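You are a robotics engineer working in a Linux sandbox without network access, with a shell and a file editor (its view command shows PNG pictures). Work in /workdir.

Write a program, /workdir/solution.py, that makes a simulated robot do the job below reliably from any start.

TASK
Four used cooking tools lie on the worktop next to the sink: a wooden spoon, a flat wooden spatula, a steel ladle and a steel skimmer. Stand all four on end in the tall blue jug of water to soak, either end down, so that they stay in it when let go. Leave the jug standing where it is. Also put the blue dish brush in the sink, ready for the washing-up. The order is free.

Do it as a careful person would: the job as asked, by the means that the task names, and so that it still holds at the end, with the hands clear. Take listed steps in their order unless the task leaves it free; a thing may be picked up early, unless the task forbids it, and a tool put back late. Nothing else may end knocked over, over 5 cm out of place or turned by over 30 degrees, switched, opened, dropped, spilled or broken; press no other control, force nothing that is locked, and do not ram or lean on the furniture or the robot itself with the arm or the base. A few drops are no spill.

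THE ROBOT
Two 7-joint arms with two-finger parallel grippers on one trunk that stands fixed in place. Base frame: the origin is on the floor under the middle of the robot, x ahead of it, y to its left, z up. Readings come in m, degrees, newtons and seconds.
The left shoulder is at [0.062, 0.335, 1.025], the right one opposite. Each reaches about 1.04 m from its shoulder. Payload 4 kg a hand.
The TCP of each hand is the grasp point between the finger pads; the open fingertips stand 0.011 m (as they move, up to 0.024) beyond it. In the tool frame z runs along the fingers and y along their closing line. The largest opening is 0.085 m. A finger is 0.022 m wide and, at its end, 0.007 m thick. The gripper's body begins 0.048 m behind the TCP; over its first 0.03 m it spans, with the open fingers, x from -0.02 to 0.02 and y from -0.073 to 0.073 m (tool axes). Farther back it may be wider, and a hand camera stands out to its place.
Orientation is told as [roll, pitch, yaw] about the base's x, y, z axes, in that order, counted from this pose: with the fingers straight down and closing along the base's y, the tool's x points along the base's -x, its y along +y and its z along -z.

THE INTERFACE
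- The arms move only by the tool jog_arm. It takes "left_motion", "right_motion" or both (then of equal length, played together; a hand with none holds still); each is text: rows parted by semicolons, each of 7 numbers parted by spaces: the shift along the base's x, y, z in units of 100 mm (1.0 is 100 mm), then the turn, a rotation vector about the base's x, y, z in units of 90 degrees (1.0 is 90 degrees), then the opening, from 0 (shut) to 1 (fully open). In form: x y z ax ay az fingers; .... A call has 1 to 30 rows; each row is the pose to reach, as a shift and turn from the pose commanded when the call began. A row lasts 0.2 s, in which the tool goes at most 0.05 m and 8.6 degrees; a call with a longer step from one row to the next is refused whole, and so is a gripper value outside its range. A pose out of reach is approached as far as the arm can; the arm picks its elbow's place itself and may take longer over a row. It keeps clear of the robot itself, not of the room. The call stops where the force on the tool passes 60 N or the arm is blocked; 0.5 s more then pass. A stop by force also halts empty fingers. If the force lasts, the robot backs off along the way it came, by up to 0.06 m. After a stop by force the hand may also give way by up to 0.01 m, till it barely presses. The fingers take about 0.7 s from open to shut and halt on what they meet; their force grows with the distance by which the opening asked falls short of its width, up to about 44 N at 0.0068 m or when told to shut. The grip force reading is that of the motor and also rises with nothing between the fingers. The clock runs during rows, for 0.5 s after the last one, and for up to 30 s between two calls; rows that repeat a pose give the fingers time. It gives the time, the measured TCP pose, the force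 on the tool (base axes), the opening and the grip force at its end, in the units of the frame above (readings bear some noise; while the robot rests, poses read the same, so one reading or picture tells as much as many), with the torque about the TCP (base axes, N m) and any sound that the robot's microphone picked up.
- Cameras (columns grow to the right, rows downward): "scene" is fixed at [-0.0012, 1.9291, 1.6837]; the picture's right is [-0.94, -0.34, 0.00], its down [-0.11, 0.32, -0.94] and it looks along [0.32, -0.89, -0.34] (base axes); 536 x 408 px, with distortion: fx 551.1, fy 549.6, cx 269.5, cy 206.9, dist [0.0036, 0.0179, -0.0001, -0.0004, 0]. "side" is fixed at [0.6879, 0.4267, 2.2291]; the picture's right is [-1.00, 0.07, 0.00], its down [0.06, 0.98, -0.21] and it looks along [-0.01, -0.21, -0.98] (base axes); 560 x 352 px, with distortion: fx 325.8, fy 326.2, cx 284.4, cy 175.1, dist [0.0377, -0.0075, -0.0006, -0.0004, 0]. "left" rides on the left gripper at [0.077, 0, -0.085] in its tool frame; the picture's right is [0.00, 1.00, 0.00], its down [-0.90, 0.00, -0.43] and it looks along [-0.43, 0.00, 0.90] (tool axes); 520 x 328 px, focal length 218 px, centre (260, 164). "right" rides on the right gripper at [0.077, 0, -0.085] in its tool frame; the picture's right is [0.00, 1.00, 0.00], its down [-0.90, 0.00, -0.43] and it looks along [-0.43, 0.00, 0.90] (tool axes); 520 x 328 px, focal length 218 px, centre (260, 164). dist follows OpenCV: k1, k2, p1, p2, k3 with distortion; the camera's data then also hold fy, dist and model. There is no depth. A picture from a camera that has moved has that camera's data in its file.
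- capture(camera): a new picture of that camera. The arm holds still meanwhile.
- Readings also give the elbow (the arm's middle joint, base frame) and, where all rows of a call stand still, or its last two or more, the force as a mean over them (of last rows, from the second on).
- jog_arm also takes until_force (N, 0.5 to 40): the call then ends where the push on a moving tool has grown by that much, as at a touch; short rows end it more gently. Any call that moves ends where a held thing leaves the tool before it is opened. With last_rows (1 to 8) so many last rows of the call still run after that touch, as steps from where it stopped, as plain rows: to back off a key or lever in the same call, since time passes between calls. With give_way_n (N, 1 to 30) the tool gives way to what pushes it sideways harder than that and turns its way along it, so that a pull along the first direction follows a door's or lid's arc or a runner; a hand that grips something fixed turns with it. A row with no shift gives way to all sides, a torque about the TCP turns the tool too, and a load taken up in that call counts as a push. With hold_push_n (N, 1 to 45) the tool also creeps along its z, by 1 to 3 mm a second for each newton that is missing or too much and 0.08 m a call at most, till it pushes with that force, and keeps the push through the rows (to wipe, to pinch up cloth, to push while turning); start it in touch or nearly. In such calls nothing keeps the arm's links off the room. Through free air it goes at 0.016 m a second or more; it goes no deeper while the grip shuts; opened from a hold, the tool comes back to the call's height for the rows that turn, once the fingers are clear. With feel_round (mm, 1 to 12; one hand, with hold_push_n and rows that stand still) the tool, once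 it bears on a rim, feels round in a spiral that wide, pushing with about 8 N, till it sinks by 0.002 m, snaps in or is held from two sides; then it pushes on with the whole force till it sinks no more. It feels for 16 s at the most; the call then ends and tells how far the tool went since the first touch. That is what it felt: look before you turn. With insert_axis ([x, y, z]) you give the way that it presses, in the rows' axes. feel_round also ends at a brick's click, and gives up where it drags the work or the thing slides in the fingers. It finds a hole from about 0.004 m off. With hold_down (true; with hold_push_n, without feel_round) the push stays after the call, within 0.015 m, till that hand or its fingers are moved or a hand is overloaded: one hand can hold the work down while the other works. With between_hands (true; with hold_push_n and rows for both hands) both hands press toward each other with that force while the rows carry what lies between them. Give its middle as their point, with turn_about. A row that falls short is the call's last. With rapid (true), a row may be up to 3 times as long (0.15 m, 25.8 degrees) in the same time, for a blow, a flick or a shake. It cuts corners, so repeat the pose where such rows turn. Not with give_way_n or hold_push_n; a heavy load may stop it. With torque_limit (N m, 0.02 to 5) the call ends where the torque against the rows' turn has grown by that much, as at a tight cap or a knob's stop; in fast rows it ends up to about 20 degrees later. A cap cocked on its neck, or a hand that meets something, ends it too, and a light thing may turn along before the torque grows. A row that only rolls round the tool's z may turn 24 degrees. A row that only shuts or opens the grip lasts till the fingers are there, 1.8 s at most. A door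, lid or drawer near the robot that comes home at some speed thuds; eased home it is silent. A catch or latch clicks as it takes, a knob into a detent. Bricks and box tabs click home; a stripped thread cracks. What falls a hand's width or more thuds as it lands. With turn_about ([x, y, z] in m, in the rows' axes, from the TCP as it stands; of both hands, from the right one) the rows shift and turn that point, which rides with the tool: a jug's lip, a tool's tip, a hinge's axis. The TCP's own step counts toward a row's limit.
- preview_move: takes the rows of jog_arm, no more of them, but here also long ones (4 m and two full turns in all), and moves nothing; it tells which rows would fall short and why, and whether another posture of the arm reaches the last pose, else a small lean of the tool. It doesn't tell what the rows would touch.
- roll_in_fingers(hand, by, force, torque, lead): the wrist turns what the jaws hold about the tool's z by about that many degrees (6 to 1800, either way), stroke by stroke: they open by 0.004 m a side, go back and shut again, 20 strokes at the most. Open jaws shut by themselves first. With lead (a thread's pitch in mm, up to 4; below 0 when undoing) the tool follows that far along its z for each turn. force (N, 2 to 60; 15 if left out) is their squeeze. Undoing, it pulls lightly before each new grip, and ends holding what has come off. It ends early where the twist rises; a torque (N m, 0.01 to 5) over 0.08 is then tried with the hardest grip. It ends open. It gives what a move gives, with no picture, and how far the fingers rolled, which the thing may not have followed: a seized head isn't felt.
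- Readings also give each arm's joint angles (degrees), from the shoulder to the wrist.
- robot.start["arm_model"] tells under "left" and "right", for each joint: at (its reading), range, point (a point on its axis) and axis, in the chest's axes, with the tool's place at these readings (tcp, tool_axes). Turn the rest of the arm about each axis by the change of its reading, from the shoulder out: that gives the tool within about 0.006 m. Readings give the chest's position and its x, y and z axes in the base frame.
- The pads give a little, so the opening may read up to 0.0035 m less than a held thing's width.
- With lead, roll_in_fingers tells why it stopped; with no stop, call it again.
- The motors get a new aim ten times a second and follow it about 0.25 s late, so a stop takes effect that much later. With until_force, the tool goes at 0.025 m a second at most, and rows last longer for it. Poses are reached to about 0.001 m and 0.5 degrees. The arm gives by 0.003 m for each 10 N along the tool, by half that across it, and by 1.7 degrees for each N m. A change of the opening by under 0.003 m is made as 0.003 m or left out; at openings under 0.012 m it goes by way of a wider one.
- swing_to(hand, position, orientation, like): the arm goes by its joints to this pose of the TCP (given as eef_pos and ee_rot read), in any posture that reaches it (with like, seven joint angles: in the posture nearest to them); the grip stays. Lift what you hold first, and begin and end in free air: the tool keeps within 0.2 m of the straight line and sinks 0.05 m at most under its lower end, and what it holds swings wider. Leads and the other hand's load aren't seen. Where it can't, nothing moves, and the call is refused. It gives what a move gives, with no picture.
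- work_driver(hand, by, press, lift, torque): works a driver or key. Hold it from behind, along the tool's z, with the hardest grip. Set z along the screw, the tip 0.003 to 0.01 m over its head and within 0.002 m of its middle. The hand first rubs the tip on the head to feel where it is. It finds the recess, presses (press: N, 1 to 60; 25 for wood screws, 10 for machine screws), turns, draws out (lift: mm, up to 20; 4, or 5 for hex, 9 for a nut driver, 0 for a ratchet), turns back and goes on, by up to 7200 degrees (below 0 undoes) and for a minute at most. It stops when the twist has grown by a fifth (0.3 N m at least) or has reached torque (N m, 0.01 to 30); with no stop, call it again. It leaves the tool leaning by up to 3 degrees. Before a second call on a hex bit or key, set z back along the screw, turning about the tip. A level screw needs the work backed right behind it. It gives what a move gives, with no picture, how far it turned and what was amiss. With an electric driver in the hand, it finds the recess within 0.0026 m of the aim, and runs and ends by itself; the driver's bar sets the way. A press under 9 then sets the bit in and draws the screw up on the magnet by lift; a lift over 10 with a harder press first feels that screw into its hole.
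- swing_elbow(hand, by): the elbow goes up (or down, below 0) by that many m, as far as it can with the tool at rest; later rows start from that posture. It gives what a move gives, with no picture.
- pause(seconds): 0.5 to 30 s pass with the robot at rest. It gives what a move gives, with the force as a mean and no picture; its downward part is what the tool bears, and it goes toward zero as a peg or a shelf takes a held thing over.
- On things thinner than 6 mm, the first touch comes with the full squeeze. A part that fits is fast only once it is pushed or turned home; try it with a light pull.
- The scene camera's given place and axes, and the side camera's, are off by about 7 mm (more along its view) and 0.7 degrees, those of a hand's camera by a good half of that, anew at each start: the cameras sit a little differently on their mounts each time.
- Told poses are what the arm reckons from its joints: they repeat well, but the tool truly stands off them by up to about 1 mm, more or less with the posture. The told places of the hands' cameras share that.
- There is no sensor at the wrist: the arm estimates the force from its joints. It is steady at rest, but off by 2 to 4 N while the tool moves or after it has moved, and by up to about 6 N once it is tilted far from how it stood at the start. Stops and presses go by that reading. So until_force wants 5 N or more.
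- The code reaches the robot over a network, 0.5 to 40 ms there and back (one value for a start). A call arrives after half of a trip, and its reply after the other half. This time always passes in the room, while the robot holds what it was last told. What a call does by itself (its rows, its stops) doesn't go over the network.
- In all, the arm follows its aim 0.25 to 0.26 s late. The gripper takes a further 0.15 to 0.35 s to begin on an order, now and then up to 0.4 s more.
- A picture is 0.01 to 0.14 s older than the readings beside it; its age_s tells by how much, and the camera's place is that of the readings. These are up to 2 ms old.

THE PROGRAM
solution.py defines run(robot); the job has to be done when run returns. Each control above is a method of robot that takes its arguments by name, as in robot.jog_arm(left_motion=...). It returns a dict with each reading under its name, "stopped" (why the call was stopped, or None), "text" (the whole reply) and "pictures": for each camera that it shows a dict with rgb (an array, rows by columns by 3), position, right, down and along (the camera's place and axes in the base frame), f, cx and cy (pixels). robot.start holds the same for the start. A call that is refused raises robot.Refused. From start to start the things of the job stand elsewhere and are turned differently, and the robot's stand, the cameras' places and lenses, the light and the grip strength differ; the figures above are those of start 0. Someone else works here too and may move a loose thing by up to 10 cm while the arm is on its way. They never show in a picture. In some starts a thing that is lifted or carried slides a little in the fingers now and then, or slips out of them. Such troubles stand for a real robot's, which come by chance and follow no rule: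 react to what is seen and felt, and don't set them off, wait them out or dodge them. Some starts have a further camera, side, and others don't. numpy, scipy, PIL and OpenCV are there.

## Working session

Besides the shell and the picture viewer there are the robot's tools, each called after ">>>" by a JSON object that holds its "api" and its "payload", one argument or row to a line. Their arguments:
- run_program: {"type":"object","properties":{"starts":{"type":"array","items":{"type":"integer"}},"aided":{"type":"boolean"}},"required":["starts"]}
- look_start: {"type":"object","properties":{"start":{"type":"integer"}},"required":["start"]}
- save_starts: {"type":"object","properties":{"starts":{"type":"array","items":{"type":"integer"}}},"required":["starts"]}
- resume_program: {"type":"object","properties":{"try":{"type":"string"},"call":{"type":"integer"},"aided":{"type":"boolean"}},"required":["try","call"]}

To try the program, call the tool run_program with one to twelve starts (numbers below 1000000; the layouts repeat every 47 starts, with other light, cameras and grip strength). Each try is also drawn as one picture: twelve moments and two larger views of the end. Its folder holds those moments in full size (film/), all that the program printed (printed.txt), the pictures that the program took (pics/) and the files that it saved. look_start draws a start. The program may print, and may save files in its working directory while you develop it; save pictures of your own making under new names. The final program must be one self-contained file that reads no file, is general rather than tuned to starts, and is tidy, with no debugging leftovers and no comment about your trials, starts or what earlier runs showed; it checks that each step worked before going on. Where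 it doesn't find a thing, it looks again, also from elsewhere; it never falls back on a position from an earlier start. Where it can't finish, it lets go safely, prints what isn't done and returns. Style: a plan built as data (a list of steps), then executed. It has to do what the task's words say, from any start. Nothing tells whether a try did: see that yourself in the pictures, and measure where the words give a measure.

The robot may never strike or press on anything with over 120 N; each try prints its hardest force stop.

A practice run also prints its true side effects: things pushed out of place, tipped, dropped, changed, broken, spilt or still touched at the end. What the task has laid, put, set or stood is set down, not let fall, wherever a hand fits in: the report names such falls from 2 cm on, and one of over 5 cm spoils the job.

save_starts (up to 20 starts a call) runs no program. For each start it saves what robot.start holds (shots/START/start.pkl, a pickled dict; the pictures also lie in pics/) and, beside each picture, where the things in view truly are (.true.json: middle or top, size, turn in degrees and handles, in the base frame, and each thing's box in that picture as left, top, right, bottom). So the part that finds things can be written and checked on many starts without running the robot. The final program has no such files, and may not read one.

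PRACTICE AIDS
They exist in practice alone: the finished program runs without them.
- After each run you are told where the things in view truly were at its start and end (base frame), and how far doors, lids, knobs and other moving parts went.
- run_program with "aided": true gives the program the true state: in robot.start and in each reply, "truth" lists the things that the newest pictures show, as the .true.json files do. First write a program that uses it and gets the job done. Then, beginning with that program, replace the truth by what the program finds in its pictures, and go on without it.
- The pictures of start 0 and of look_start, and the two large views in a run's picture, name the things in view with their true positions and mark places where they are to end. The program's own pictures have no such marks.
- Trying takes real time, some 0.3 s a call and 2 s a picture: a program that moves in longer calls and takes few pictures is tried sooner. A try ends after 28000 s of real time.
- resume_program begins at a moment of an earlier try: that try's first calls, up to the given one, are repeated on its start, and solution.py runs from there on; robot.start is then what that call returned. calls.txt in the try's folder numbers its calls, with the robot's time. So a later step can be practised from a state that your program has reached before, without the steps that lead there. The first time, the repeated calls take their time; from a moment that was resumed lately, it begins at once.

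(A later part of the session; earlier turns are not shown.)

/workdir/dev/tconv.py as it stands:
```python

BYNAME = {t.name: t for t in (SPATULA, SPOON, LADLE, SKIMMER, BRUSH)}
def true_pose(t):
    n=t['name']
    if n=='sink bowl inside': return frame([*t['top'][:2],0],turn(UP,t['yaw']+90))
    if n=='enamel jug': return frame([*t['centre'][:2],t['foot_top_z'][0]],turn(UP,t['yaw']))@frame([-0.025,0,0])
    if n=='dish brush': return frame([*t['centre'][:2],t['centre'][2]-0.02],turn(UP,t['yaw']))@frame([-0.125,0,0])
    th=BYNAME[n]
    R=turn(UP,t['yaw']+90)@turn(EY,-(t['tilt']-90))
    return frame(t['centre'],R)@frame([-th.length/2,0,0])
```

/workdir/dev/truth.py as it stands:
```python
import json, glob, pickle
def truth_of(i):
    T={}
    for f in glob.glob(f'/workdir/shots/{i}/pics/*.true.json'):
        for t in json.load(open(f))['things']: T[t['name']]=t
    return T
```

```bash
cd /workdir && cat src/a_head.py src/b_shapes.py src/c_arm.py
```

```text
"""Stand four cooking tools in the blue jug and put the dish brush in the sink."""
import contextlib
import copy
import itertools
from dataclasses import dataclass

import cv2
import numpy as np
from scipy import optimize
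from scipy.spatial.transform import Rotation

EX, EY, UP = np.eye(3)
FINGERS_DOWN = np.diag([-1.0, 1.0, -1.0])


class Trouble(Exception):
    """A step could not be done as planned."""


class NoWay(Trouble):
    """As things lie now, there is no plan for a step."""


# ---------------------------------------------------------------- geometry

def unit(v):
    return v / np.linalg.norm(v, axis=-1, keepdims=True)


def heading(degrees):
    """Level unit vector(s) at this angle from the x axis."""
    a = np.radians(degrees)
    return np.stack([np.cos(a), np.sin(a), np.zeros_like(a)], -1)


def bearing(v):
    return np.degrees(np.arctan2(v[1], v[0]))


def wrap(degrees):
    return (degrees + 180.0) % 360.0 - 180.0


def turn(axis, degrees):
    return Rotation.from_rotvec(np.multiply.outer(np.radians(degrees), axis)).as_matrix()


def facing(yaw, tilt):
    """The axes of a hand with its camera on top, tilted up from fingers down toward this bearing."""
    return turn(UP, yaw) @ turn(EY, -tilt) @ turn(UP, 180) @ FINGERS_DOWN


def frame(position, axes=np.eye(3)):
    pose = np.eye(4)
    pose[:3, :3], pose[:3, 3] = axes, position
    return pose


def shifted(pose, shift):
    return frame(pose[:3, 3] + shift, pose[:3, :3])


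def carry(pose, points):
    """Points given in a frame (or in each of a stack of frames), told in its parent."""
    if np.ndim(points) == 1:
        return pose[..., :3, :3] @ points + pose[..., :3, 3]
    return points @ np.swapaxes(pose[..., :3, :3], -1, -2) + pose[..., None, :3, 3]


def difference(a, b):
    """Shift and rotation vector that lead from pose a to pose b."""
    return b[:3, 3] - a[:3, 3], Rotation.from_matrix(b[:3, :3] @ a[:3, :3].T).as_rotvec()


def between(a, b, step, step_degrees):
    """Evenly spaced poses after a, up to b."""
    shift, spin = difference(a, b)
    n = int(max(1, np.ceil(np.linalg.norm(shift) / step), np.ceil(np.degrees(np.linalg.norm(spin)) / step_degrees)))
    return [frame(a[:3, 3] + shift * k / n, Rotation.from_rotvec(spin * k / n).as_matrix() @ a[:3, :3])
            for k in range(1, n + 1)]


def beads(a, b, radius, spacing=None):
    """Balls (x, y, z, r) that fill the rod from a to b."""
    n = int(np.ceil(np.linalg.norm(np.subtract(b, a)) / (spacing or 1.2 * radius))) + 1
    return np.c_[np.linspace(a, b, n), np.full(n, radius)]


def carry_balls(pose, balls):
    return np.c_[carry(pose, balls[:, :3]), balls[:, 3]]


def pieces(points, length):
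    """A line through the points, cut into pieces of about this length, with four points on each."""
    run = np.append(0, np.cumsum(np.linalg.norm(np.diff(points, axis=0), axis=1)))
    n = 4 * max(1, round(run[-1] / length))
    return np.stack([np.interp((np.arange(n) + 0.5) / n * run[-1], run, v) for v in np.transpose(points)], -1).reshape(-1, 4, 3)


def arc(centre, x_radius, y_radius, first, last):
    return centre + heading(np.linspace(first, last, 40)) * [x_radius, y_radius, 0]


def silhouette(points, eye):
    """The closed line round a convex body's points, counterclockwise as seen from the eye."""
    sight = unit(eye - points.mean(0))
    across = unit(np.cross(sight, EX))
    flat = (points - eye) @ np.c_[np.cross(across, sight), across] / ((eye - points) @ sight)[:, None]
    hull = cv2.convexHull(1000 * flat.astype(np.float32), returnPoints=False).ravel()
    return points[np.append(hull, hull[0])]


# ---------------------------------------------------------------- shapes of the things and of the room

WORKTOP = 0.9
SINK_FLOOR = 0.73
JUG_FLOOR, JUG_RIM, JUG_INNER, JUG_OUTER = 0.009, 0.19, 0.043, 0.048
LOOP, LOOP_WIDTH = 0.032, 0.024
BOWL = ((1.0, -0.013), (0.77, 0.005), (0.4, 0.012))    # rings of the ladle's bowl: share of its width, height


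@dataclass(frozen=True)
class Utensil:
    """A flat tool. Its frame lies at the end of its hanging loop, x toward its head, z across its flat."""
    name: str
    material: str
    length: float
    neck: float
    handle_width: float
    head_width: float
    head_thickness: float
    head: str

    @property
    def rest(self):
        """Height of its middle plane when it lies on a table."""
        return self.head_thickness / 2

    def spine(self, s):
        return np.array([s, 0.0, 0.0])

    def half_width(self, s):
        """Half of the head's width at s."""
        t = (2 * s - self.length - self.neck) / (self.length - self.neck)
        return self.head_width / 2 * (np.abs(t) <= 1 if self.head == "blade" else np.sqrt(np.clip(1 - t * t, 0, 1)))

    @property
    def balls(self):
        r = max(0.006, 0.8 * self.rest)
        parts = [beads([0.004, 0, 0], [self.neck, 0, 0], 0.005, 0.009), beads([0.016, -0.008, 0], [0.016, 0.008, 0], 0.004, 0.02)]
        for s in np.linspace(self.neck + r, self.length - r, 6):
            y = max(self.half_width(s) - r, 0)
            parts.append(beads([s, -y, 0], [s, y, 0], r, 0.016))
        return np.vstack(parts)

    def outline(self, eye):
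        """Pieces of its outline, which run counterclockwise as seen from the eye."""
        w, h, start, end = self.handle_width / 2, self.head_width / 2, self.neck, self.length
        lines = [[[LOOP, -w, 0], [start, -w, 0]], [[start, w, 0], [LOOP, w, 0]], arc(LOOP / 2 * EX, LOOP / 2, LOOP_WIDTH / 2, 40, 320)]
        if self.head == "blade":
            corners = [[start, -w, 0], [start, -h, 0], [end, -h, 0], [end, h, 0], [start, h, 0], [start, w, 0]]
            lines += zip(corners, corners[1:])
        if self.head == "ribbed":
            lines += [[[s, -0.01, 0], [s, 0.01, 0]] for s in np.arange(start + 0.03, end - 0.03, 0.005)]
        if self.material == "grey":
            lines += [[[start + 0.007, -w, 0], [start + 0.007, w, 0]], [[LOOP, w, 0], [LOOP, -w, 0]]] * 2
        rings = [arc([(start + end) / 2, 0, z], share * (end - start) / 2, share * h, -166, 166)
                 for share, z in (BOWL if self.head == "bowl" else [(1.0, 0.0)])]
        if self.head == "bowl":
            lines.append(rings[1])
        if eye[2] < 0:
            lines = [line[::-1] for line in lines]
        if self.head != "blade":
            lines.append(silhouette(np.vstack(rings), eye))
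        return np.vstack([pieces(line, 0.02) for line in lines])


@dataclass(frozen=True)
class Brush:
    """The dish brush. Its frame lies on the table under its tail, x toward its head."""
    name: str
    length: float = 0.25
    handle_width: float = 0.022
    rest: float = 0.0
    material: str = "blue"
    STATIONS = (0.005, 0.02, 0.06, 0.105, 0.125, 0.165, 0.195, 0.225)
    HEIGHTS = (0.007, 0.008, 0.013, 0.018, 0.022, 0.030, 0.032, 0.028)
    HALF_WIDTHS = (0.007, 0.012, 0.0135, 0.011, 0.010, 0.009, 0.009, 0.010)

    def spine(self, s):
        return np.array([s, 0 * s, np.interp(s, self.STATIONS, self.HEIGHTS)]).T

    @property
    def balls(self):
        s = np.linspace(0.01, 0.2, 14)
        return np.vstack([np.c_[self.spine(s), np.interp(s, self.STATIONS, self.HALF_WIDTHS)], [0.225, 0, 0.022, 0.025]])

    def outline(self, eye):
        s = np.linspace(0.012, 0.2, 30)
        across = np.outer(np.interp(s, self.STATIONS, self.HALF_WIDTHS), EY)
        lines = [self.spine(s) - across, arc([0.224, 0, 0.027], 0.02, 0.02, -140, 140), (self.spine(s) + across)[::-1],
                 arc(self.spine(0.011), 0.011, 0.011, 90, 270)]
        return np.vstack([pieces(line, 0.02) for line in lines])


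class Jug:
    """Its frame lies on the table under its axis, x toward its handle."""
    material = "blue"
    HANDLE = np.array([[0.05, 0, 0.165], [0.085, 0, 0.165], [0.095, 0, 0.155], [0.095, 0, 0.065], [0.085, 0, 0.055], [0.05, 0, 0.05]])

    def outline(self, eye):
        toward = bearing(eye)
        half = np.degrees(np.arccos(JUG_OUTER / max(np.hypot(*eye[:2]), 0.05)))
        foot = arc(0.003 * UP, JUG_OUTER - 0.003, JUG_OUTER - 0.003, toward - half, toward + half)
        rim = arc(JUG_RIM * UP, JUG_OUTER, JUG_OUTER, toward + half, toward + 360 - half)
        return np.vstack([pieces(line, 0.02) for line in (foot, [foot[-1], rim[0]], rim, [rim[-1], foot[0]])])


class Kitchen:
    """Its frame lies on the floor under the middle of the sink, x toward the wall."""
    material = "grey"

    def outline(self, eye):
        lines = [[(FRONT_EDGE, 0.5), (FRONT_EDGE, END_EDGE)], [(FRONT_EDGE, END_EDGE), (WALL, END_EDGE)], [(WALL, END_EDGE), (WALL, 0.5)]]
        for x, y in ((0.186, 0.228), (-0.186, -0.228)):
            lines += [[(x, -0.8 * y), (x, 0.8 * y)], [(0.8 * x, y), (-0.8 * x, y)]]
        return np.vstack([pieces(np.c_[line, [WORKTOP] * 2], 0.07) for line in lines])


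SPATULA = Utensil("wooden spatula", "wood", 0.320, 0.232, 0.012, 0.056, 0.004, "blade")
SPOON = Utensil("wooden spoon", "wood", 0.310, 0.230, 0.012, 0.050, 0.010, "oval")
LADLE = Utensil("ladle", "grey", 0.318, 0.242, 0.012, 0.076, 0.026, "bowl")
SKIMMER = Utensil("skimmer", "grey", 0.338, 0.242, 0.012, 0.096, 0.004, "ribbed")
BRUSH, JUG, KITCHEN = Brush("dish brush"), Jug(), Kitchen()

FRONT_EDGE, WALL, END_EDGE = -0.31, 0.353, -1.005
SINK_HALF = (0.173, 0.218)
FURNITURE = np.array([
    [[FRONT_EDGE, END_EDGE, 0], [WALL, -SINK_HALF[1], WORKTOP]],
    [[FRONT_EDGE, SINK_HALF[1], 0], [WALL, 2, WORKTOP]],
    [[FRONT_EDGE, -0.3, 0], [-SINK_HALF[0], 0.3, WORKTOP + 0.003]],
    [[SINK_HALF[0], -0.3, 0], [WALL, 0.3, WORKTOP + 0.003]],
    [[FRONT_EDGE, -0.3, 0], [WALL, 0.3, SINK_FLOOR]],
    [[WALL, -2, 0], [1, 2, 3]],
    [[0.02, -0.025, 1.11], [0.27, 0.025, 1.28]],      # tap spout
    [[0.19, -0.11, 0.9], [0.29, 0.05, 1.15]],         # tap body and lever
    [[0.285, -0.765, 1.155], [WALL, -0.675, 1.25]],   # pan that hangs on the wall
    [[0.315, -0.735, 1.25], [WALL, -0.705, 1.45]],    # its handle
    [[0.28, -0.96, 1.44], [WALL, -0.25, 1.55]],       # hook rail
    [[0.15, -1.05, 1.6], [WALL, 0.3, 2.0]],           # shelf
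    [[0.0, 0.25, 1.4], [WALL, 2, 2.2]],               # wall cupboard
    [[-0.25, 0.33, 0.9], [WALL, 2, 1.3]],             # things beyond the sink
])
UNEXPLORED = np.array([[[0.2, -2, 0], [2, 2, 1.08]], [[0.7, -2, 0], [2, 2, 3]], [[-2, 0.9, 0], [2, 2, 3]], [[-2, -2, 0], [2, -0.9, 3]]])
TRUNK = np.array([[[-0.12, -0.43, 0.0], [0.15, 0.43, 0.76]], [[-0.14, -0.05, 0.7], [0.02, 0.05, 1.7]],
                  [[-0.14, -0.1, 1.45], [0.1, 0.1, 1.75]]])
JUG_FITTINGS = np.vstack([beads(a, b, 0.009) for a, b in zip(JUG.HANDLE, JUG.HANDLE[1:])] + [[-0.055, 0, 0.183, 0.007]])
JUG_BALLS = np.vstack([beads([0, 0, 0.02], [0, 0, 0.17], 0.052, 0.02), JUG_FITTINGS])


# ---------------------------------------------------------------- the arms

CAMERA_PLACE = np.array([0.077, 0.0, -0.085])
CAMERA_AXES = np.array([[0.0, -0.902, -0.431], [1.0, 0.0, 0.0], [0.0, -0.431, 0.902]])


def fingertip_reach(opening):
    """How far the fingertips stand beyond the TCP."""
    return 0.0245 - 0.057 * (1 - np.sqrt(1 - ((opening / 2 - 0.005) / 0.057) ** 2))


def euler_zyz(m, sign):
    return (np.arctan2(sign * m[..., 1, 2], sign * m[..., 0, 2]),
            sign * np.arccos(np.clip(m[..., 2, 2], -1, 1)),
            np.arctan2(sign * m[..., 2, 1], -sign * m[..., 2, 0]))


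class Arm:
    """One arm: its kinematics, its newest readings and its plain motions."""

    UPPER, FORE, HAND = 0.4208, 0.3143, 0.3095
    STRETCH = 0.729
    SWIVELS = np.radians(np.arange(-80.0, 81.0, 10.0)) + 1e-3

    def __init__(self, robot, side):
        self.robot, self.side = robot, side
        model = robot.start["arm_model"][side]
        chest = frame(robot.start["chest position"], np.transpose(robot.start["chest axes"]))
        self.model_joints = np.array(model["at"])
        self.limits = np.array(model["range"])
        self.joint_points = carry(chest, np.array(model["point"]))
        self.joint_axes = unit(np.array(model["axis"]) @ chest[:3, :3].T)
        self.model_tcp = chest @ frame(model["tcp"], np.transpose(model["tool_axes"]))
        self.shoulder = np.append(self.joint_points[0, :2], self.joint_points[1, 2])
        mirror = np.sign(self.joint_axes[0, 2])
        self.signs = np.array([mirror, 1, -mirror, 1, -mirror, 1, -mirror])
        self.opening = 0.085
        self.mount = np.eye(4)     # how the hand's camera is off its told place
        self.read(robot.start)

    def read(self, reply):
        angles = Rotation.from_euler("xyz", reply[self.side + "_ee_rot"], degrees=True)
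        self.pose = frame(reply[self.side + "_eef_pos"], angles.as_matrix() @ FINGERS_DOWN)
        self.joints = np.array(reply[self.side + "_joint angles"])
        self.width = reply[self.side + "_gripper_width"]
        return reply["stopped"]

    def forward(self, joints):
        """Elbow places and TCP poses for rows of joint angles."""
        pose = np.tile(np.eye(4), (len(joints), 1, 1))
        for i, (point, axis) in enumerate(zip(self.joint_points, self.joint_axes)):
            if i == 3:
                elbow = carry(pose, point)
            step = np.tile(np.eye(4), (len(joints), 1, 1))
            step[:, :3, :3] = turn(axis, joints[:, i] - self.model_joints[i])
            step[:, :3, 3] = point - step[:, :3, :3] @ point
            pose = pose @ step
        return elbow, pose @ self.model_tcp

    def extension(self, pose):
        """Distance from the shoulder to the wrist at this TCP pose."""
        return np.linalg.norm(pose[..., :3, 3] - self.HAND * pose[..., :3, 2] - self.shoulder, axis=-1)

    def postures(self, pose):
        """Joint angles that reach a pose with the elbow up, the easiest first, and their strain."""
        if not 0.27 < self.extension(pose) < self.STRETCH:
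            return np.zeros((0, 7)), np.zeros(0)
        reach = pose[:3, 3] - self.HAND * pose[:3, 2] - self.shoulder
        d, along = np.linalg.norm(reach), unit(reach)
        rise = unit(UP - along * along[2])
        run = (d * d + self.UPPER ** 2 - self.FORE ** 2) / (2 * d)
        elbow = run * along + np.sqrt(self.UPPER ** 2 - run ** 2) * (
            np.outer(np.cos(self.SWIVELS), rise) + np.outer(np.sin(self.SWIVELS), np.cross(along, rise)))
        upper, fore = unit(elbow), unit(reach - elbow)
        hinge = unit(np.cross(upper, fore))
        at_shoulder = np.stack([np.cross(hinge, upper), hinge, upper], -1)
        at_wrist = np.stack([np.cross(hinge, fore), hinge, fore], 1) @ pose[:3, :3] @ np.diag([-1.0, -1.0, 1.0])
        bend = np.arccos(np.sum(upper * fore, -1))
        joints = np.degrees(np.vstack([np.stack([*euler_zyz(at_shoulder, a), bend, *euler_zyz(at_wrist, b)], -1)
                                       for a in (1, -1) for b in (1, -1)])) * self.signs
        room = np.minimum(joints - self.limits[:, 0], self.limits[:, 1] - joints)
        strain = (np.tile(self.SWIVELS, 4) ** 2 + ((joints[:, [0, 2, 4]] / 120) ** 2).sum(1)
                  + (np.clip(1 - np.c_[room, np.abs(joints[:, 5])] / 25, 0, None) ** 2).sum(1))
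        order = [i for i in np.argsort(strain) if room[i].min() > 4]
        return joints[order], strain[order]

    def stages(self, start, goal):
        """Postures that cut a straight joint move into swings that are short and do not sag."""
        for n in range(1, 8):
            heights = self.forward(np.linspace(start, goal, 6 * n + 1))[1][:, 2, 3]
            sag = max(min(heights[k], heights[k + 6]) - heights[k:k + 7].min() for k in range(0, 6 * n, 6))
            if np.abs(goal - start).max() / n < 100 and sag < 0.03:
                break
        return list(np.linspace(start, goal, n + 1)[1:])

    def rows(self, poses):
        return "; ".join(" ".join("%.4f" % v for v in (*shift * 10, *spin / (np.pi / 2), self.opening / 0.085))
                         for shift, spin in (difference(self.pose, pose) for pose in poses))

    def glide(self, waypoints, step=0.025, step_degrees=5.0, **options):
        """Go through the waypoints in straight lines; gives the reason for a stop, or None."""
        poses = []
        for waypoint in waypoints:
            poses += between(poses[-1] if poses else self.pose, waypoint, step, step_degrees)
        for first in range(0, len(poses), 30):
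            batch = poses[first:first + 30]
            if first and np.linalg.norm(batch[0][:3, 3] - self.pose[:3, 3]) > step + 0.015:
                return "fell short"
            stopped = self.read(self.robot.jog_arm(**{self.side + "_motion": self.rows(batch)}, **options))
            if stopped:
                return stopped
        return None

    def can_glide(self, waypoints):
        """Whether the arm can go through the waypoints from its present posture."""
        return "every row is in reach" in self.robot.preview_move(**{self.side + "_motion": self.rows(waypoints)})["text"]

    def set_fingers(self, opening):
        self.opening = opening
        self.read(self.robot.jog_arm(**{self.side + "_motion": self.rows([self.pose] * 3)}))

    def swing(self, pose, joints):
        m = pose[:3, :3] @ FINGERS_DOWN
        yaw = np.degrees(np.arctan2(m[1, 0], m[0, 0]))
        m = turn(UP, -yaw) @ m
        angles = [np.degrees(np.arctan2(-m[1, 2], m[1, 1])), np.degrees(np.arctan2(-m[2, 0], m[0, 0])), yaw]
        return self.read(self.robot.swing_to(hand=self.side, position=pose[:3, 3].tolist(),
                                             orientation=[float(a) for a in angles], like=joints.tolist()))
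```

```bash
cd /workdir && cat src/d_world.py; cat dev/wrap.py dev/load.py
```

```text
# ---------------------------------------------------------------- what is where, and what is in the way

def finger_balls(opening):
    tip = fingertip_reach(opening)
    return np.array([[x, side * (opening / 2 + 0.004), tip - back, 0.005]
                     for side in (1, -1) for x in (0.006, -0.006) for back in (0.005, 0.017, 0.029)])


def hand_balls(opening):
    tip = fingertip_reach(opening)
    links = [[0, side * y, z, r] for side in (1, -1)
             for y, z, r in ((opening / 2 + 0.011, tip - 0.05, 0.016), (0.022 + 0.42 * opening, -0.047, 0.019),
                             (0.042 + 0.13 * opening, -0.072, 0.02), (0, -0.06, 0.021))]
    cameras = [[0.082, 0.01, -0.103, 0.02], [0.082, -0.01, -0.103, 0.02], [0.055, 0, -0.12, 0.015],
               [0.055, 0.025, -0.16, 0.026], [0.055, -0.025, -0.16, 0.026]]
    return np.vstack([links, cameras, [0, 0, -0.095, 0.034], beads([0, 0, -0.13], [0, 0, -0.31], 0.046)])


def link_balls(arm, elbows, poses):
    """Balls round the upper arm and the forearm, for each of a stack of postures."""
    wrists = poses[:, :3, 3] - arm.HAND * poses[:, :3, 2]
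    t = np.linspace(0, 1, 6)[None, :, None]
    centres = np.concatenate([arm.shoulder + (0.3 + 0.7 * t) * (elbows - arm.shoulder)[:, None],
                              elbows[:, None] + t * (wrists - elbows)[:, None]], 1)
    return np.concatenate([centres, np.full((*centres.shape[:2], 1), 0.06)], -1)


def ride(poses, balls):
    """Balls that ride on each of a stack of poses."""
    radii = np.broadcast_to(balls[:, 3:], (len(poses), len(balls), 1))
    return np.concatenate([carry(poses, balls[:, :3]), radii], -1)


def gap_to_boxes(points, radii, boxes):
    out = np.maximum(boxes[:, 0] - points[..., None, :], points[..., None, :] - boxes[:, 1])
    distance = np.linalg.norm(np.maximum(out, 0), axis=-1) + np.minimum(out.max(-1), 0)
    return (distance.min(-1) - radii).min(-1)


def gap_to_balls(balls, others):
    if not len(others):
        return np.full(len(balls), 1.0)
    points = balls[..., :3]
    square = (points ** 2).sum(-1)[..., None] + (others[:, :3] ** 2).sum(-1) - 2 * points @ others[:, :3].T
    return (np.sqrt(np.maximum(square, 0)) - others[:, 3] - balls[..., 3:]).min((-1, -2))


class World:
    """The places of the room and its things. Gaps are told for stacks of balls, one value for each stack row."""

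    def __init__(self):
        self.kitchen = None
        self.jug = None
        self.lying = {}
        self.soaking = {}
        self.clutter = np.zeros((0, 4))

    @contextlib.contextmanager
    def lacking(self, thing):
        """For a while, the world as it will be once this thing is picked up."""
        pose = self.lying.pop(thing)
        try:
            yield
        finally:
            self.lying[thing] = pose

    def spot(self, x, y, z=WORKTOP):
        return carry(self.kitchen, np.array([x, y, z]))

    def local(self, points):
        return carry(np.linalg.inv(self.kitchen), points)

    def furniture_gap(self, balls):
        if self.kitchen is None:
            return gap_to_boxes(balls[..., :3], balls[..., 3], UNEXPLORED)
        return gap_to_boxes(self.local(balls[..., :3]), balls[..., 3], FURNITURE)

    def jug_gap(self, balls):
        if self.jug is None:
            return np.full(len(balls), 1.0)
        offset = balls[..., :3] - self.jug[:3, 3]
        section = np.stack([np.hypot(offset[..., 0], offset[..., 1]), offset[..., 2]], -1)
        wall = gap_to_boxes(section, balls[..., 3], np.array([[[JUG_INNER, 0], [JUG_OUTER, JUG_RIM]]]))
        return np.minimum(wall, gap_to_balls(balls, carry_balls(self.jug, JUG_FITTINGS)))

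    def balls_of(self, places, but=None):
        return np.vstack([np.zeros((0, 4))] + [carry_balls(pose, thing.balls) for thing, pose in places.items() if thing != but])

    def cover(self, but):
        """Balls that fill the jug and all the things but one."""
        jug = np.zeros((0, 4)) if self.jug is None else carry_balls(self.jug, JUG_BALLS)
        return np.vstack([jug, self.balls_of(self.lying, but), self.balls_of(self.soaking, but)])

    def soaking_gap(self, balls):
        return gap_to_balls(balls, self.balls_of(self.soaking))

    def lying_gap(self, balls, but=None):
        return gap_to_balls(balls, np.vstack([self.clutter, self.balls_of(self.lying, but)]))

    def loose_gap(self, balls, but=None):
        return np.minimum.reduce([self.jug_gap(balls), self.soaking_gap(balls), self.lying_gap(balls, but)])

    def gap(self, balls, but=None):
        return np.minimum(self.furniture_gap(balls), self.loose_gap(balls, but))

    def is_pinned(self, tool):
        """Whether the loop of another tool lies on this one's head."""
        loops = [carry(np.linalg.inv(self.lying[tool]) @ pose, LOOP / 2 * EX) for other, pose in self.lying.items() if other not in (tool, BRUSH)]
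        return tool is not BRUSH and any(abs(y) < tool.half_width(s) for s, y, _ in loops)

    def over_worktop(self, points, margin):
        """Whether points lie over the bare worktop beside the sink, by this margin."""
        x, y = np.moveaxis(self.local(points), -1, 0)[:2]
        return (x > FRONT_EDGE + margin) & (x < WALL - margin) & (y > END_EDGE + margin) & (y < -0.27 - margin)


# ======== development wrapper: logging only ========
import pickle, time, sys, traceback
np.set_printoptions(precision=3,suppress=True,linewidth=200)
BYNAME = {t.name: t for t in THINGS}
def true_pose(t):
    n=t['name']
    if n=='sink bowl inside': return frame([*t['top'][:2],0],turn(UP,t['yaw']+90))
    if n=='enamel jug': return frame([*t['centre'][:2],t['foot_top_z'][0]],turn(UP,t['yaw']))@frame([-0.025,0,0])
    if n=='dish brush': return frame([*t['centre'][:2],t['centre'][2]-0.02],turn(UP,t['yaw']))@frame([-0.125,0,0])
    th=BYNAME[n]
    return frame(t['centre'],turn(UP,t['yaw']+90)@turn(EY,-(t['tilt']-90)))@frame([-th.length/2,0,0])
class Spy:
    def __init__(s,r):
        s.r=r; s.start=r.start; s.Refused=r.Refused; s.T={t['name']:t for t in r.start.get('truth',[])}; s.n=0; s.calls=0; s.t=0; s.job=None; s.lines=open('log.txt','w')
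    def __getattr__(s,name):
        f=getattr(s.r,name)
        def call(**k):
            s.calls+=1
            try: rep=f(**k)
            except s.r.Refused as e:
                log('   REFUSED',name,str(e)[:150],k.get('like') and np.round(k['like']),s.job.busy and s.job.busy.joints); raise
            s.t=rep.get('t',s.t); s.last=rep
            if rep.get('stopped') and 'until_force' not in k: log('   stop',name,rep['stopped'][:90])
            if name=='capture':
                s.n+=1; old=dict(s.T); s.T.update({t['name']:t for t in rep.get('truth') or []}); j=s.job
                for n,t in s.T.items():
                    th=BYNAME.get(n)
                    if n in old and 'centre' in t and not(j.grasp and j.grasp.thing is th) and th not in j.world.soaking and np.linalg.norm(np.subtract(t['centre'],old[n]['centre']))>0.004 and (th is None or th in j.world.lying):
                        log('   (truth: %s'%n,old[n]['centre'],'->',t['centre'],t.get('yaw'),t.get('tilt'),')')
                fr=[f.name for f in traceback.extract_stack() if f.name in TAGS]; tag=TAGS[fr[-1]] if fr else 'pic'
                if s.thing is not None: tag+='_'+s.thing.name.split()[-1]
                w=j.world
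                pickle.dump(dict(pictures=rep['pictures'],truth=s.T,tag=tag,poses={a.side:(a.pose,a.width) for a in j.arms},joints={a.side:a.joints for a in j.arms},mounts={a.side:a.mount for a in j.arms},
                    world=dict(kitchen=w.kitchen,jug=w.jug,clutter=w.clutter,lying={t.name:p for t,p in w.lying.items()},soaking={t.name:p for t,p in w.soaking.items()}),hold=j.grasp and j.grasp.hold),open('cap_%03d_%s.pkl'%(s.n,tag),'wb'))
            return rep
        return call
TAGS=dict(survey='far',scan='near',look_into_jug='check',look_into_sink='sink',look_closely='look',take='hover',stand_in_jug='stand',insert='via')
def log(*a): print('%4d %5.0f p%-3d'%(SPY.calls,SPY.t,SPY.n),*a,file=SPY.lines,flush=True)
def spy(owner,name,after=None,before=None):
    f=getattr(owner,name) if owner is not None else globals()[name]
    def g(*a,**k):
        if before: before(*a,**k)
        t0=time.process_time()
        try: r=f(*a,**k)
        except Trouble as e:
            if name in('advance','survey','rest','lay'): log('TROUBLE in',name,e)
            raise
        if after:
            try: after(r,time.process_time()-t0,*a,**k)
            except Exception: log('logerr',name,traceback.format_exc()[-300:])
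        return r
    if owner is None: globals()[name]=g
    else: setattr(owner,name,g)
def off(pose,th,mid=None):
    if pose is None: return 'None'
    if th.name not in SPY.T: return carry(pose,th.length/2*EX)
    t=SPY.T[th.name]; c=np.array([th.length/2,0,0.02 if th is BRUSH else 0])
    return '%s yaw%.0f tilt%d'%(np.round(1000*pose[:3,:3].T@(t['centre']-carry(pose,c))),(t['yaw']+(0 if th is BRUSH else 90)-bearing(pose[:3,0])+90)%180-90,t['tilt'])
def short(th): return th.name.split()[-1]
def a_lying(r,dt,views,thing,world,search=True,share=0.5):
    if thing is SPY.thing or SPY.thing is None or search: log('  lying',short(thing),'search' if search else '',off(r,thing),'' if r is None else 'c%.2f'%clearness([v.without(world.cover(thing)) for v in views],thing,r,share),'%.1fs'%dt)
spy(None,'find_lying',a_lying)
def perr(P,n,pt=np.zeros(3)):
    if P is None or n not in SPY.T: return P if P is None else P[:2,3]
    d=np.linalg.inv(true_pose(SPY.T[n]))@P; return np.round(np.r_[(carry(d,pt)-pt)[:2]*1000,bearing(d[:3,0])],1)
spy(None,'find_kitchen',lambda r,dt,v: log('  kitchen',perr(r,'sink bowl inside',np.array([0,-0.6,0])),'%.1fs'%dt))
spy(None,'find_jug',lambda r,dt,v,w: log('  jug',perr(r,'enamel jug'),'' if r is None else 'c%.2f'%clearness(v,JUG,r,0.6,1.0,2)))
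spy(None,'find_in_sink',lambda r,dt,v,t,w: log('  in sink',off(r,t),'' if r is None else 'c%.2f'%clearness(v,t,r,0.4,0.75)))
spy(None,'find_soaking',lambda r,dt,v,t,w,p,h: log('  soaking',short(t),off(r,t),'' if r is None else 'az%.0f'%bearing(r[:3,0])))
spy(None,'find_hold',lambda r,dt,v,g: log('  hold',off(g.arm.pose@g.hold,g.thing),'->',off(None if r is None else g.arm.pose@r,g.thing)))
spy(Planner,'next_move',lambda r,dt,s,th: log('  move',short(th),r[0].arm.side,np.round(r[0].way,2),'' if r[1] is None else 'relay to %s'%s.world.local(r[1][:3,3]),'%.1fs'%dt))
def a_ins(r,dt,s,arm,tool,hold,blocked=(),quick=False):
    if not quick: log('  insertion',None if r is None else 'az%.0f lean%.0f risk%.1f'%(bearing((r[-1]@hold)[:3,0]),np.degrees(np.arccos((r[-1]@hold)[2,0])),s.insertion_risk(tool,hold,r)),'%.1fs'%dt)
spy(Planner,'insertion',a_ins)
spy(Planner,'route',lambda r,dt,s,arm,goal,load: (r is None or len(r)>1) and log('  route',r and len(r),arm.joints.round(),goal.round(),len(load)>0,'%.1fs'%dt))
spy(Planner,'way_up',lambda r,dt,*a: r is None and log('  no way up'))
spy(Job,'feel',lambda r,dt,s,arm,poses,step: r and log('  felt',np.round(1000*(arm.pose-poses[-1])[:3,3]),SPY.last[arm.side+'_wrist_force']))
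spy(Job,'take',lambda r,dt,s,g: log('  taken w',g.arm.width,SPY.last[g.arm.side+'_grasp_force']))
spy(Job,'insert',lambda r,dt,s,p: log('  inserted',r,s.busy.joints.round()))
spy(Job,'advance',lambda r,dt,s,th: log('advance',short(th),r),lambda s,th: setattr(SPY,'thing',th))
spy(Job,'search',None,lambda s,th: log('SEARCH',short(th)))
spy(Job,'lay')
spy(Arm,'can_glide',lambda r,dt,s,p: r or log('  cannot glide',SPY.last['text'][:200],s.joints.round()))
_init=Job.__init__
def init(s,robot): _init(s,robot); robot.job=s
Job.__init__=init
_run=run
def run(robot):
    global SPY
    SPY=Spy(robot); SPY.thing=None; t0=time.process_time()
    _run(SPY)
    log('END cpu %.0fs'%(time.process_time()-t0))
    L=open('log.txt').read().splitlines(); print('calls',SPY.calls,'pics',SPY.n,'t',SPY.t,'troubles:',[l.split('TROUBLE in ')[1][:60] for l in L if 'TROUBLE' in l])
import sys,time,glob,pickle; sys.path.insert(0,'/workdir/dev')
from truth import *
for f in sorted(glob.glob('/workdir/src/[a-h]_*.py'))+['/workdir/dev/tconv.py']: exec(compile(open(f).read(),f,'exec'))
np.set_printoptions(precision=3,suppress=True,linewidth=200)
class F: pass
def fake(i):
    r=F(); r.start=pickle.load(open(f'/workdir/shots/{i%47}/start.pkl','rb')); return r
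class FArm:
    def __init__(s,side): s.side=side; s.mount=np.eye(4); s.width=0.085
def load_views(pattern,arms=None):
    arms=arms or {s:FArm(s) for s in ('left','right')}; out=[]
    for f in sorted(glob.glob(pattern)):
        r=pickle.load(open(f,'rb')); (cam,pic),=r['pictures'].items()
        arm=arms.get(cam)
        if arm: arm.pose,arm.width=r['poses'][cam]
        v=View(pic,arm); v.rgb=pic['rgb']; v.truth=r.get('truth'); v.tag=r['tag']; v.file=f; v.cam=cam
        if arm: v.tcp,v.width=r['poses'][cam]
        out.append(v)
    return out
def grid(ims,cols,out='/tmp/m.png',sc=1):
    h=max(i.shape[0] for i in ims); w=max(i.shape[1] for i in ims); L=[]
    for i in ims:
        if i.ndim==2: i=np.dstack([i]*3)
        c=np.zeros((h,w,3),np.uint8); c[:i.shape[0],:i.shape[1]]=np.nan_to_num(i).clip(0,255); L.append(c)
    while len(L)%cols: L.append(np.zeros_like(L[0]))
    m=np.vstack([np.hstack(L[r:r+cols]) for r in range(0,len(L),cols)])[...,::-1]
    cv2.imwrite(out,cv2.resize(m,None,fx=sc,fy=sc,interpolation=cv2.INTER_AREA if sc<1 else cv2.INTER_CUBIC))
STARTS=(0,1,3,4,5,7,9,11,13,17,22,24)
def calibrated(pattern):
    vs=load_views(pattern); T=vs[0].truth; K=true_pose(T['sink bowl inside'])
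    spots=carry(K,np.array([[x,y,WORKTOP] for x in np.arange(-0.25,0.3,0.05) for y in np.arange(-0.95,-0.3,0.05)]))
    for a in {v.arm for v in vs if v.arm}:
        own=[v for v in vs if v.arm is a and v.tag.split('_')[0] in ('far','near','look','hover')][:9]; calibrate(a,[(a,b,speck_pairs(a,b,spots)) for a,b in itertools.combinations(own,2)])
    return vs,T,K
def perr(P,Q,pt=np.zeros(3)):
    d=np.linalg.inv(Q)@P; return np.r_[(carry(d,pt)-pt)[:2]*1000,bearing(d[:3,0])]
def draw(v,thing,P,im=None,col=(255,0,0),sc=1):
    if im is None: im=cv2.resize(v.rgb,None,fx=sc,fy=sc,interpolation=cv2.INTER_CUBIC)
    for u,w in v.pixels(carry(P,thing.outline(carry(np.linalg.inv(P),v.pose[:3,3])).reshape(-1,3))):
        cv2.circle(im,(int(round((u+.5)*sc-.5)),int(round((w+.5)*sc-.5))),0 if sc<2 else 1,col,-1)
    return im
```

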